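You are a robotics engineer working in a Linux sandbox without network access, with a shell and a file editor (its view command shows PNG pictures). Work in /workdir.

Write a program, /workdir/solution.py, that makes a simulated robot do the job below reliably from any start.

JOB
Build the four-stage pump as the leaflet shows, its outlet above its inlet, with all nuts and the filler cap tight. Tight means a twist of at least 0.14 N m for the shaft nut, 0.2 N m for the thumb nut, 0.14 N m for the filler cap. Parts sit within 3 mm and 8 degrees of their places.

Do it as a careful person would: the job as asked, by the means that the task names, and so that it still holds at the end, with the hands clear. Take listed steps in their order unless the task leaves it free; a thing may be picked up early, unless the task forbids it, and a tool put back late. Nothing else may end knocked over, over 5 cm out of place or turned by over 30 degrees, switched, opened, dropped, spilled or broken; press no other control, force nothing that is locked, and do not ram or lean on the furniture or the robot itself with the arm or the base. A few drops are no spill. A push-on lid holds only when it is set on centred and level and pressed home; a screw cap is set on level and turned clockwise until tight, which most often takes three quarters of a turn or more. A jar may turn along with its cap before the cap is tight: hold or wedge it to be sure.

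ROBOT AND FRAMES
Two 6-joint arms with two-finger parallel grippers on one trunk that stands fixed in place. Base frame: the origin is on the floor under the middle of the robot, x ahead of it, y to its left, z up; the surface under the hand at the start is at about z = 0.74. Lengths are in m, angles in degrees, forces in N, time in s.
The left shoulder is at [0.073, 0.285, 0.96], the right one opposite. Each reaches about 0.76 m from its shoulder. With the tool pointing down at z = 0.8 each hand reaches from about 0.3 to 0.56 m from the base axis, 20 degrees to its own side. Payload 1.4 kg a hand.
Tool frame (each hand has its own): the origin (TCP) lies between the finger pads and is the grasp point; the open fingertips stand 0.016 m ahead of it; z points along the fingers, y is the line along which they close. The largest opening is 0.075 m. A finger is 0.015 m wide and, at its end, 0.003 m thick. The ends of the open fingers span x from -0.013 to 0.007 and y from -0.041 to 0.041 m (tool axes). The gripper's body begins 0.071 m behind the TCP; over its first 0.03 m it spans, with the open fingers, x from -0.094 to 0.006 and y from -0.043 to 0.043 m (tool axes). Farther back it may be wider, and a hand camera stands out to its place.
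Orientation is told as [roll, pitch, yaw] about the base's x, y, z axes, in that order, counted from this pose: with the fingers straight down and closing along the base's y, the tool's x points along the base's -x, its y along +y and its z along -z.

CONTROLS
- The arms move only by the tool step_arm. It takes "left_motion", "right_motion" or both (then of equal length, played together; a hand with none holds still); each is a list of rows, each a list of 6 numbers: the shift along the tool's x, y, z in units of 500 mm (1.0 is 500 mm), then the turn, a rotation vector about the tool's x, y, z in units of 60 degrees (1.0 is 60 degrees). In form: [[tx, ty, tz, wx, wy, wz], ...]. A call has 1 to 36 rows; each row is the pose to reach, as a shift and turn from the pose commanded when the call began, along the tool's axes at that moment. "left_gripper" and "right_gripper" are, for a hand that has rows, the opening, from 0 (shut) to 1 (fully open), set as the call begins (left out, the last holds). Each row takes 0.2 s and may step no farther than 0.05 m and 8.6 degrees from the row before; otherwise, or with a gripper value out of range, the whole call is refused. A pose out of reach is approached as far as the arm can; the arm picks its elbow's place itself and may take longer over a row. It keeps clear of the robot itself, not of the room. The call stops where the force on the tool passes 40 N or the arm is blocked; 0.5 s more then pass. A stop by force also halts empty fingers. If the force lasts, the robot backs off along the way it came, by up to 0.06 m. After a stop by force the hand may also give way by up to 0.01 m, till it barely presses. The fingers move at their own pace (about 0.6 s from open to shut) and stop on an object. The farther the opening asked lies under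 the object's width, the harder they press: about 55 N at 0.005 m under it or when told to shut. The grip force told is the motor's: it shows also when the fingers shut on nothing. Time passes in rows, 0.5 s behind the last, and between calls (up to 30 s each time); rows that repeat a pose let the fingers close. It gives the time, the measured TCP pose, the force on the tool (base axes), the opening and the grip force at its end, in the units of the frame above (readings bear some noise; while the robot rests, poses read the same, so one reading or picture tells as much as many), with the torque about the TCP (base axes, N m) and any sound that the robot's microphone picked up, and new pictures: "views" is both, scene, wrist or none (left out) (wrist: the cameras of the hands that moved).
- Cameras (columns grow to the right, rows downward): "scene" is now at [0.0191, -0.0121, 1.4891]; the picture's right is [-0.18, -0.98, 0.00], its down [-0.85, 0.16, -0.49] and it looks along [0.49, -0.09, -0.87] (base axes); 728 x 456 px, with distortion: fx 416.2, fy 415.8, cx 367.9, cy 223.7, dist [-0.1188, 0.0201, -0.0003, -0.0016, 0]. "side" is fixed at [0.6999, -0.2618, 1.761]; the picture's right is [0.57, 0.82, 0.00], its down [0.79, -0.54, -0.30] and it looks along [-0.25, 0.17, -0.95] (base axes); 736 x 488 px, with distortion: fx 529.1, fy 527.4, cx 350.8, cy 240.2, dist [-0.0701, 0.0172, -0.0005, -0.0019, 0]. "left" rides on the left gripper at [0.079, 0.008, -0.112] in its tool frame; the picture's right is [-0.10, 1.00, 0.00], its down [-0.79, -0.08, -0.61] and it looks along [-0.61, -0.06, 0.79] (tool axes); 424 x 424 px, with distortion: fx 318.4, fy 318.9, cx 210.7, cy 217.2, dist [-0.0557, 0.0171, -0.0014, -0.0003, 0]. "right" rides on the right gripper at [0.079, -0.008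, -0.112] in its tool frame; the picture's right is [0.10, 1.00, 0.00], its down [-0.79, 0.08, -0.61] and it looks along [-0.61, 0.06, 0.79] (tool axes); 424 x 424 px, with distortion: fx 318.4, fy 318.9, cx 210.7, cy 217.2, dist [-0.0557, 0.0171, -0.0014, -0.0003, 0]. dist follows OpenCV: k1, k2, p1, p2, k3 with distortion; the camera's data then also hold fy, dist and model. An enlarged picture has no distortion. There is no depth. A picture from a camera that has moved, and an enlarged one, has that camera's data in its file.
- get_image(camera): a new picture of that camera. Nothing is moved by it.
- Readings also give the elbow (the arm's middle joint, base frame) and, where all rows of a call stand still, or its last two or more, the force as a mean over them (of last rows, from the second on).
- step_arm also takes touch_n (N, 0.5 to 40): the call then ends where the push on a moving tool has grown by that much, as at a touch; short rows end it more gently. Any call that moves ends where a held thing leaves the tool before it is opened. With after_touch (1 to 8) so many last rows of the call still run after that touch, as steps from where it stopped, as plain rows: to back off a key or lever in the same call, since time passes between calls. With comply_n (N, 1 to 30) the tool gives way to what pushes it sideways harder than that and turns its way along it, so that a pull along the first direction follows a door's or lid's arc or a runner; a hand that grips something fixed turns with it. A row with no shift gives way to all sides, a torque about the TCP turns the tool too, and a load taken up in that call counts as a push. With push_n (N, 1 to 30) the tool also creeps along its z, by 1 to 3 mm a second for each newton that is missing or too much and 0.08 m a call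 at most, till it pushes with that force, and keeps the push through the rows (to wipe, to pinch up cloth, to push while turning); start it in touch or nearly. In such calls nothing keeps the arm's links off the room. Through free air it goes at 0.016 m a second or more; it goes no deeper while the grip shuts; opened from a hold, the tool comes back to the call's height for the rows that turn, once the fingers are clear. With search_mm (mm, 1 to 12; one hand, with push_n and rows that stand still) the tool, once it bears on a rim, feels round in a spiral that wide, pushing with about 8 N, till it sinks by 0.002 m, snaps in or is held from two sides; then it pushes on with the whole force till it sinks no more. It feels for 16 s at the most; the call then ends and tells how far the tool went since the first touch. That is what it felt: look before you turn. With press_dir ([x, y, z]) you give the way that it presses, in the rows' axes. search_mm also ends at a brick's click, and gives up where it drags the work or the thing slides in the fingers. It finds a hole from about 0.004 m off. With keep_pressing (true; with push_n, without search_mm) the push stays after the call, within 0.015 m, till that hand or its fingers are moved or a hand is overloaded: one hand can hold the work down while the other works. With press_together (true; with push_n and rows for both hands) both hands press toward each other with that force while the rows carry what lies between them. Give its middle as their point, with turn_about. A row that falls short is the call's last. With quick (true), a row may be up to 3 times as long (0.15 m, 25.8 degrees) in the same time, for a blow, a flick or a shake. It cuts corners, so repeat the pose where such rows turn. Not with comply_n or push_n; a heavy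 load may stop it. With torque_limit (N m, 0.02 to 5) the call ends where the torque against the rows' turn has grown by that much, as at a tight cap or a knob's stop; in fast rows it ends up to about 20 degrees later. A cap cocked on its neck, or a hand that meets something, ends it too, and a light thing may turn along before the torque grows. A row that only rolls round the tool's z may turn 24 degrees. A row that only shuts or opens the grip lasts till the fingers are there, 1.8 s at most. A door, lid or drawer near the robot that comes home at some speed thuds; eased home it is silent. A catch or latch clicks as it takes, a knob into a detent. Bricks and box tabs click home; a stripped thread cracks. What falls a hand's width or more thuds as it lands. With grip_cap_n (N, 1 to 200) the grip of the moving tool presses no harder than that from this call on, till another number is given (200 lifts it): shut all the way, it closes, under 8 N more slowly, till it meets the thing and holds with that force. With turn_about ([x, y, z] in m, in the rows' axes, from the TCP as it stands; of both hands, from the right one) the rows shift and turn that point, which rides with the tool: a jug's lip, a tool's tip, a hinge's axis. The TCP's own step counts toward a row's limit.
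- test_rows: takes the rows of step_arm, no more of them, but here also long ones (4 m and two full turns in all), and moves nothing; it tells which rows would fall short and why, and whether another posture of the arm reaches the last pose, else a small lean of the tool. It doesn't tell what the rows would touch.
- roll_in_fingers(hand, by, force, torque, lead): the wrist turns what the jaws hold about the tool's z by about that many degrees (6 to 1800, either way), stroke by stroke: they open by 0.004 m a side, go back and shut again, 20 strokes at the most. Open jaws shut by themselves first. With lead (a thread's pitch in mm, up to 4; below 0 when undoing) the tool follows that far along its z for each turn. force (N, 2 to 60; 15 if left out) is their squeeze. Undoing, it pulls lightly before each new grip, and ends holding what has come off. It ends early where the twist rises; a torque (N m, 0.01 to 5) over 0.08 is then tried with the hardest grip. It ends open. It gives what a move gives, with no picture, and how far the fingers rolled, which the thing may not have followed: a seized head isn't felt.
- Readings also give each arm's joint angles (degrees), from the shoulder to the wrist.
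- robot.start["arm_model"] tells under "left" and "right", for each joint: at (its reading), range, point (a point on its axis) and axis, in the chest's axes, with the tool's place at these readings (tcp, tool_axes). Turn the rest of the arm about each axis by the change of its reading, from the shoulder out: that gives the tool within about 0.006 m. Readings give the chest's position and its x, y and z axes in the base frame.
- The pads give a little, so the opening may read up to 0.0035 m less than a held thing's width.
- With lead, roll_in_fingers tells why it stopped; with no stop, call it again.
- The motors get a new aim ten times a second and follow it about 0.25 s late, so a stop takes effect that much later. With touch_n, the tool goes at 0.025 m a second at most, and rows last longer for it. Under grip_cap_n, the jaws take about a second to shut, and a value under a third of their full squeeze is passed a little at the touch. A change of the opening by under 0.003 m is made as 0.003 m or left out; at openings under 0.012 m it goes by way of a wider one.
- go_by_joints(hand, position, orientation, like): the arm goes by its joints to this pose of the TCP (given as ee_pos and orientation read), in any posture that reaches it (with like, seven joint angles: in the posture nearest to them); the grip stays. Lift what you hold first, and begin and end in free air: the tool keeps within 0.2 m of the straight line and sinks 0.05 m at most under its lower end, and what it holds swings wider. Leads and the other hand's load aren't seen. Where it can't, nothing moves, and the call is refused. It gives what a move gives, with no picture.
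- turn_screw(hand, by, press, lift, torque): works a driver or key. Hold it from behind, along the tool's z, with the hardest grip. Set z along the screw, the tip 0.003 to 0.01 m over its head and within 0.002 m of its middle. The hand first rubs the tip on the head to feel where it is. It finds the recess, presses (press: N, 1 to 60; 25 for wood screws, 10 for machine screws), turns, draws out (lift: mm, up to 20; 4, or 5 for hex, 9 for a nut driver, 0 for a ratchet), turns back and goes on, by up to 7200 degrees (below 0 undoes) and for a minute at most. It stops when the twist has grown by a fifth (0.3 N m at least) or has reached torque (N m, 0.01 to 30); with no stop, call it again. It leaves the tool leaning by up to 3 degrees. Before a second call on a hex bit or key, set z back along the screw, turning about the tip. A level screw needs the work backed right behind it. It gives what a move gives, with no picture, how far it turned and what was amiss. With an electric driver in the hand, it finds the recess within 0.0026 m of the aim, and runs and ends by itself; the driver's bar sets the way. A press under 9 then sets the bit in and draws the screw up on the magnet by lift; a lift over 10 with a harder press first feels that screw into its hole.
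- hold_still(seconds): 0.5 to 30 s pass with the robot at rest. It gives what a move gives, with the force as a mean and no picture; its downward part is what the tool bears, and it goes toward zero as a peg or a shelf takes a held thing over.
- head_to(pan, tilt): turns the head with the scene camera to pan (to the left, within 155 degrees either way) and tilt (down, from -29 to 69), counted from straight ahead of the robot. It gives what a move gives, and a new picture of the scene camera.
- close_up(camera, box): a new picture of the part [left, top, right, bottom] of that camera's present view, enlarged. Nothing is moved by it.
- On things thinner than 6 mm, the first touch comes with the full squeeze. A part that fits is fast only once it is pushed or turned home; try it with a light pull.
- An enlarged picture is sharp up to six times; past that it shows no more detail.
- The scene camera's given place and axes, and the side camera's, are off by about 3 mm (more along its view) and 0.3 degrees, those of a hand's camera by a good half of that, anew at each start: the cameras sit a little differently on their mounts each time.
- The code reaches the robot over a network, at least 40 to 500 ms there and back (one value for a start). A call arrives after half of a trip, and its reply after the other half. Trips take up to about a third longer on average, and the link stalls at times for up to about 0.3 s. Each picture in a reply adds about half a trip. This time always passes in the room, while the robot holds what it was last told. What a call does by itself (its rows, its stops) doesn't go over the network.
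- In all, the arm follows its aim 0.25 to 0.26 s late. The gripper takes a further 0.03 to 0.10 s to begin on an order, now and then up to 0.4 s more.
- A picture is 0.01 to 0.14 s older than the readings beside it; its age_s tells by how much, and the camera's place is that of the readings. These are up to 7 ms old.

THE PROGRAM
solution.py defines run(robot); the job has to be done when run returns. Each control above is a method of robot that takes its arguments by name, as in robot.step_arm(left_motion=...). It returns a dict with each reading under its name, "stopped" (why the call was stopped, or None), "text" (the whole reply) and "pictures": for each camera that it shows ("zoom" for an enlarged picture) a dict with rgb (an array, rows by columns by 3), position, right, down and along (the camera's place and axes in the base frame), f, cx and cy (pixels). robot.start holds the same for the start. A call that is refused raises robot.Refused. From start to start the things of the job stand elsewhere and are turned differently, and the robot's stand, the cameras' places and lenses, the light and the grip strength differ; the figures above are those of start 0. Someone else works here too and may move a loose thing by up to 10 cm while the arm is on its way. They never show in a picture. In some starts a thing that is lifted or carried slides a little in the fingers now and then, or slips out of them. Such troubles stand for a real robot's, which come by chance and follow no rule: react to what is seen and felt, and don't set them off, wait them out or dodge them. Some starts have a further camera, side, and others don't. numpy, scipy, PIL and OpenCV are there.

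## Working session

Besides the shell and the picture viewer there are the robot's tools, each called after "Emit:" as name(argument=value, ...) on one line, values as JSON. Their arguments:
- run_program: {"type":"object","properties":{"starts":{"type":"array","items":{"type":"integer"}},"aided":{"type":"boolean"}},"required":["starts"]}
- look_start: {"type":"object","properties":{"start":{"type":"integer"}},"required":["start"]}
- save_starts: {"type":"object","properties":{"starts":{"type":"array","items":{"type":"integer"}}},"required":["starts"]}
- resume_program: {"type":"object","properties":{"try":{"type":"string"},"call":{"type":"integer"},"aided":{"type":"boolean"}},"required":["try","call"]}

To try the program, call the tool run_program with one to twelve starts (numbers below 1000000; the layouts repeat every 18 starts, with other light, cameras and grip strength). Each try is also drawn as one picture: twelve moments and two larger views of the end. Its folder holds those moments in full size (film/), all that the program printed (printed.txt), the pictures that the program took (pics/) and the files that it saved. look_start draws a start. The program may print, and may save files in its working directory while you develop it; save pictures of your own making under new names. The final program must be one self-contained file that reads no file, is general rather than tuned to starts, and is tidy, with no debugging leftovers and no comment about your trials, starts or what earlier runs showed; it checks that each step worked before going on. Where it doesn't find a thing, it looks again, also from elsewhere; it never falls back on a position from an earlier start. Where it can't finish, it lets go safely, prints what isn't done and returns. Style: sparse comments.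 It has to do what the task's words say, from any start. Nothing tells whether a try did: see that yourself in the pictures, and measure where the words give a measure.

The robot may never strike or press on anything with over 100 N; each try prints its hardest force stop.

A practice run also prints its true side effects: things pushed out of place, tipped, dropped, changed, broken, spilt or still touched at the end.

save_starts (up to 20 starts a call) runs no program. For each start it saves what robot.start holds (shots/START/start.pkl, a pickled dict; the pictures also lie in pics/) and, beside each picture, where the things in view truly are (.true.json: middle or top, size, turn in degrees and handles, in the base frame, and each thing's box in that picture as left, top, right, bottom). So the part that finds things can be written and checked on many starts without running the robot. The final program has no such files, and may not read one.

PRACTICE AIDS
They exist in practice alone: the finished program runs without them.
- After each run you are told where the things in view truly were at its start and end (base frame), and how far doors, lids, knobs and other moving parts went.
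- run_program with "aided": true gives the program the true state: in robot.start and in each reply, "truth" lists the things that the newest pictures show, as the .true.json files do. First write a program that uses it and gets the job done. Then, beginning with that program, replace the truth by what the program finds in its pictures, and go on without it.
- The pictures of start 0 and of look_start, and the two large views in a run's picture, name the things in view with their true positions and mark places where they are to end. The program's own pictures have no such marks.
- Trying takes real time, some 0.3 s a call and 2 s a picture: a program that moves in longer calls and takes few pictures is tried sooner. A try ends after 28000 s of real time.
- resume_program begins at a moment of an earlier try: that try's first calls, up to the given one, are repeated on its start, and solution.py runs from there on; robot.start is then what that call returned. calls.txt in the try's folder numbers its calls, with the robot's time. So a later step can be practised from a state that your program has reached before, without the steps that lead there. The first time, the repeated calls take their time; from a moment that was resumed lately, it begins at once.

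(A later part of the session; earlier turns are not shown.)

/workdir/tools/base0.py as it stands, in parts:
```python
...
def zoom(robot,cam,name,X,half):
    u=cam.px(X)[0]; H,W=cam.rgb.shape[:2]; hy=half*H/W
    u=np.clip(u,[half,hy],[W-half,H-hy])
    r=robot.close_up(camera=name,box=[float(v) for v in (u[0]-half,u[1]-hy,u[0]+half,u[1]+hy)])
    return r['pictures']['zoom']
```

View /tmp/m.png

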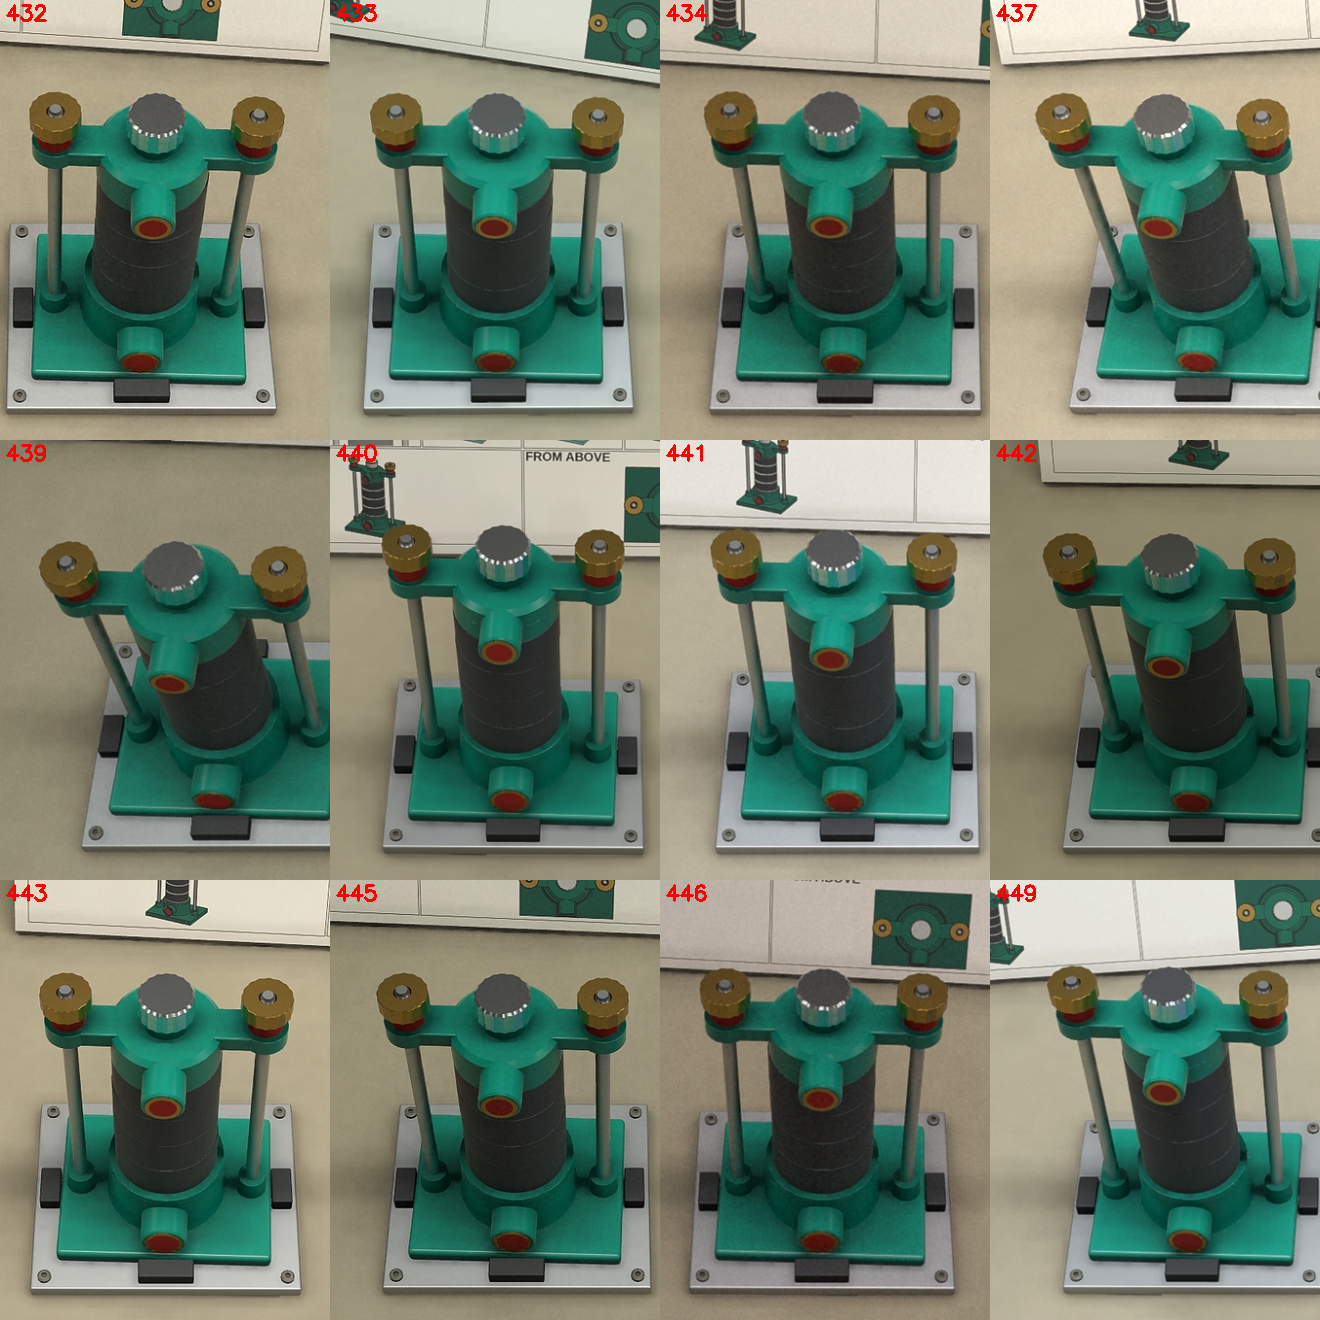

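View /workdir/runs/057_start443/film.png

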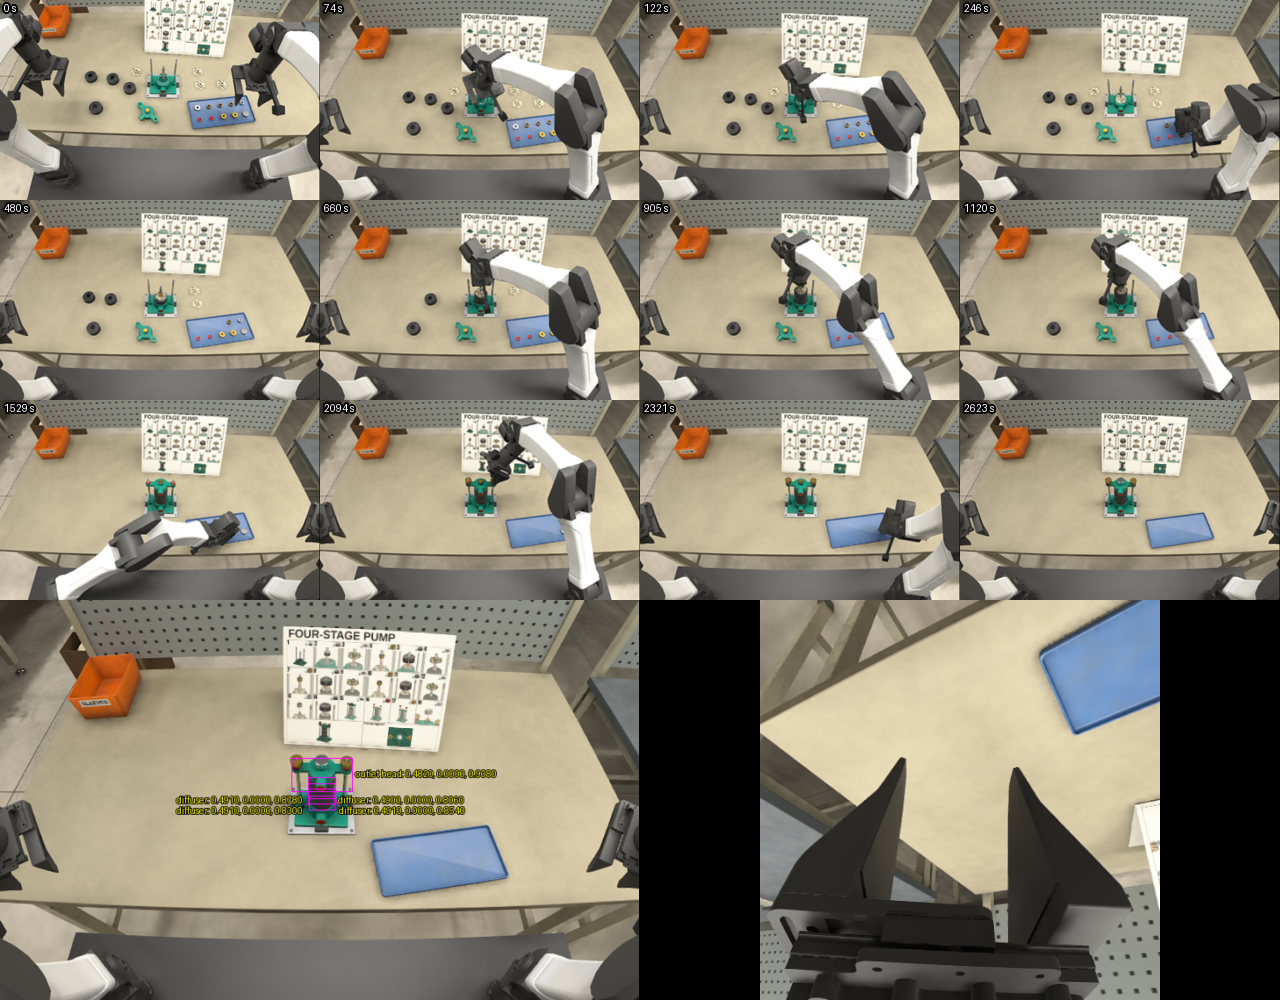

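```bash
cd /workdir; cat > /tmp/c.py <<'E'
import glob,os,cv2,numpy as np
rows=[]
for s in (434,443):
    d=f'/workdir/runs/057_start{s}'
    P=sorted(glob.glob(d+'/pics/*zoom.png'),key=lambda p:int(os.path.basename(p).split('_')[0]))[-30:]
    T=[]
    for p in P:
        im=cv2.imread(p); k=min(160/im.shape[0],160/im.shape[1]); im=cv2.resize(im,None,fx=k,fy=k,interpolation=cv2.INTER_AREA)
        c=np.zeros((160,160,3),np.uint8); c[:im.shape[0],:im.shape[1]]=im[:160,:160]
        cv2.putText(c,'%d %s'%(s,os.path.basename(p).split('_')[0]),(2,12),0,.4,(0,0,255),1); T.append(c)
    rows+=[np.hstack(T[i:i+10]) for i in range(0,30,10)]
cv2.imwrite('/tmp/c.png',np.vstack(rows))
E
python3 /tmp/c.py
```

```text
(no output)
```

View /tmp/c.png

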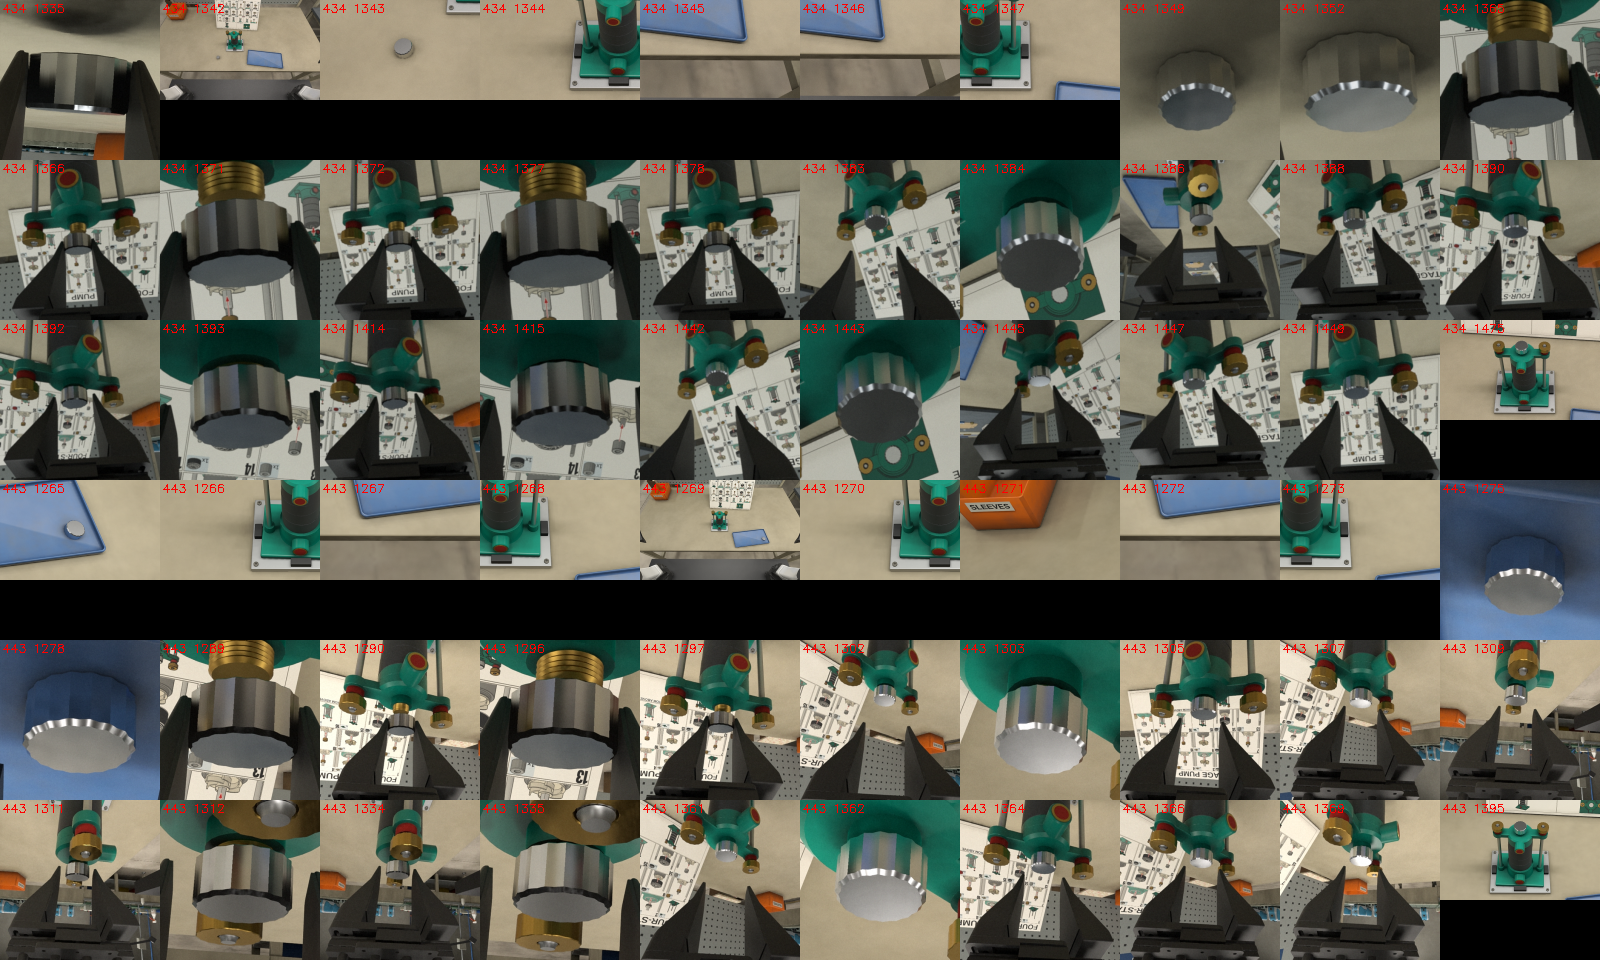

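```bash
cd /workdir; cat > /tmp/c.py <<'E'
import glob,os,cv2,numpy as np
d='/workdir/runs/057_start434'
P=sorted(glob.glob(d+'/pics/*zoom.png'),key=lambda p:int(os.path.basename(p).split('_')[0]))[-75:-27]
T=[]
for p in P:
    im=cv2.imread(p); k=min(190/im.shape[0],190/im.shape[1]); im=cv2.resize(im,None,fx=k,fy=k,interpolation=cv2.INTER_AREA)
    c=np.zeros((190,190,3),np.uint8); c[:im.shape[0],:im.shape[1]]=im[:190,:190]
    cv2.putText(c,os.path.basename(p).split('_')[0],(2,12),0,.45,(0,0,255),1); T.append(c)
cv2.imwrite('/tmp/c.png',np.vstack([np.hstack(T[i:i+8]) for i in range(0,48,8)]))
E
python3 /tmp/c.py; cmp solution.py runs/057_start434/solution.py && echo "solution.py is the tested file"
```

```text
solution.py is the tested file
```

View /tmp/c.png

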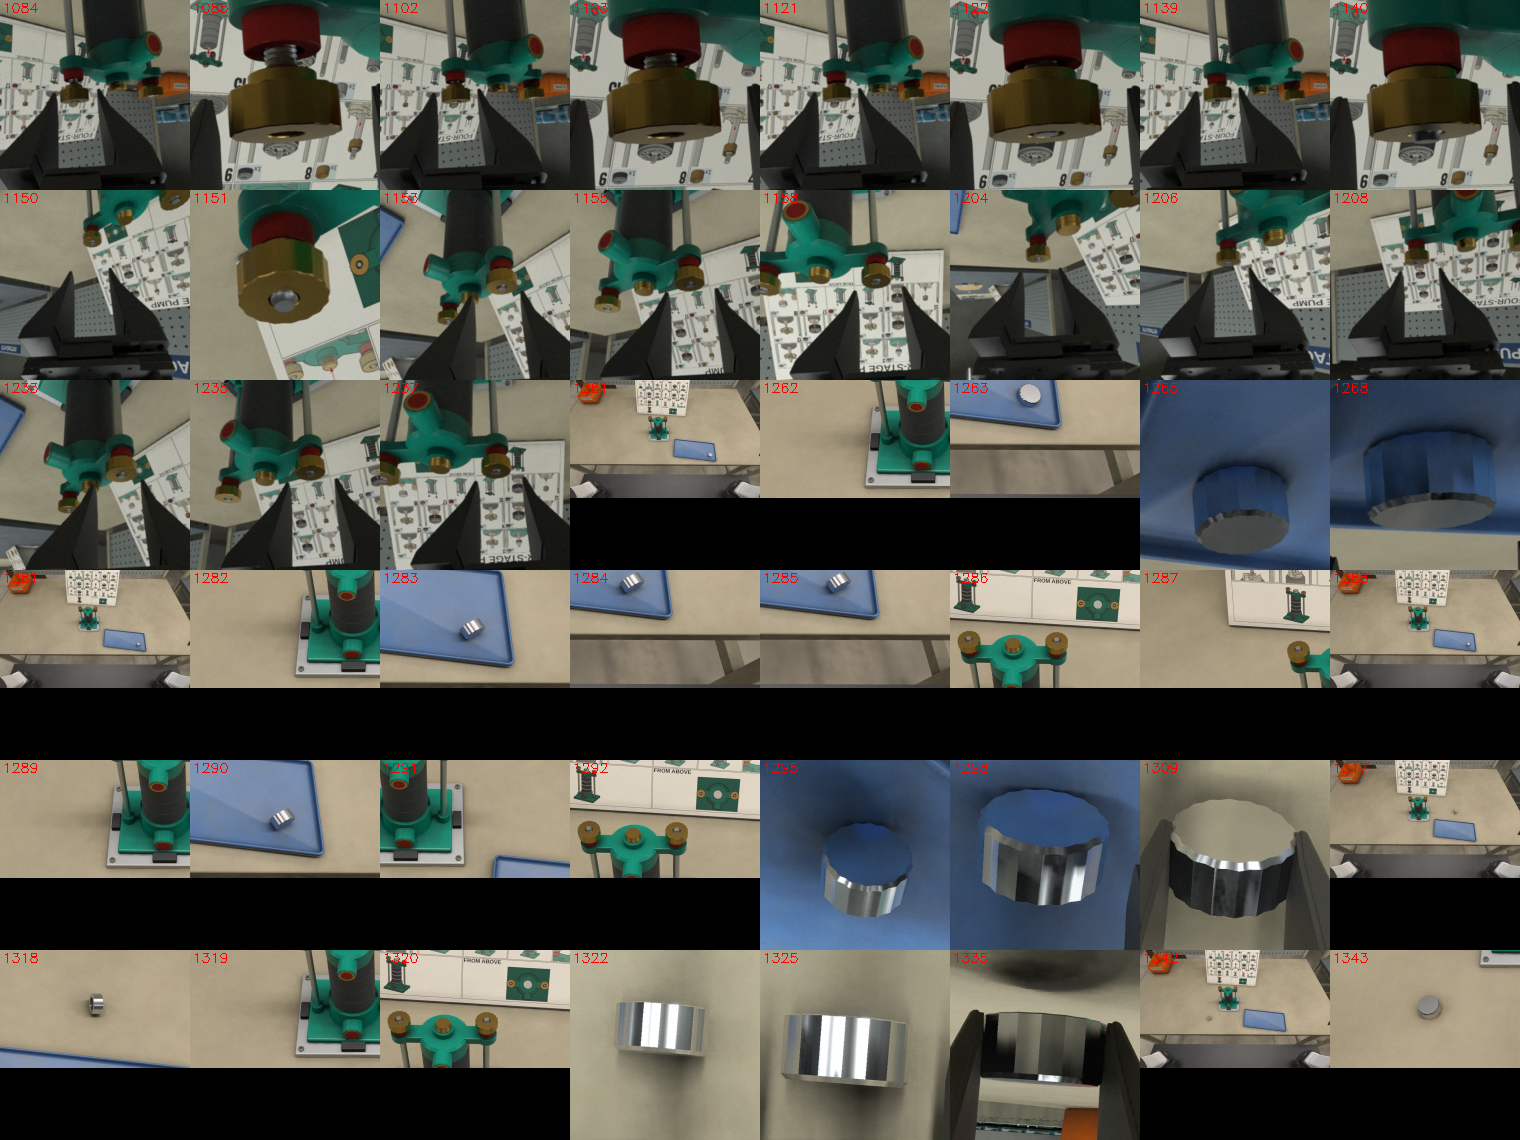

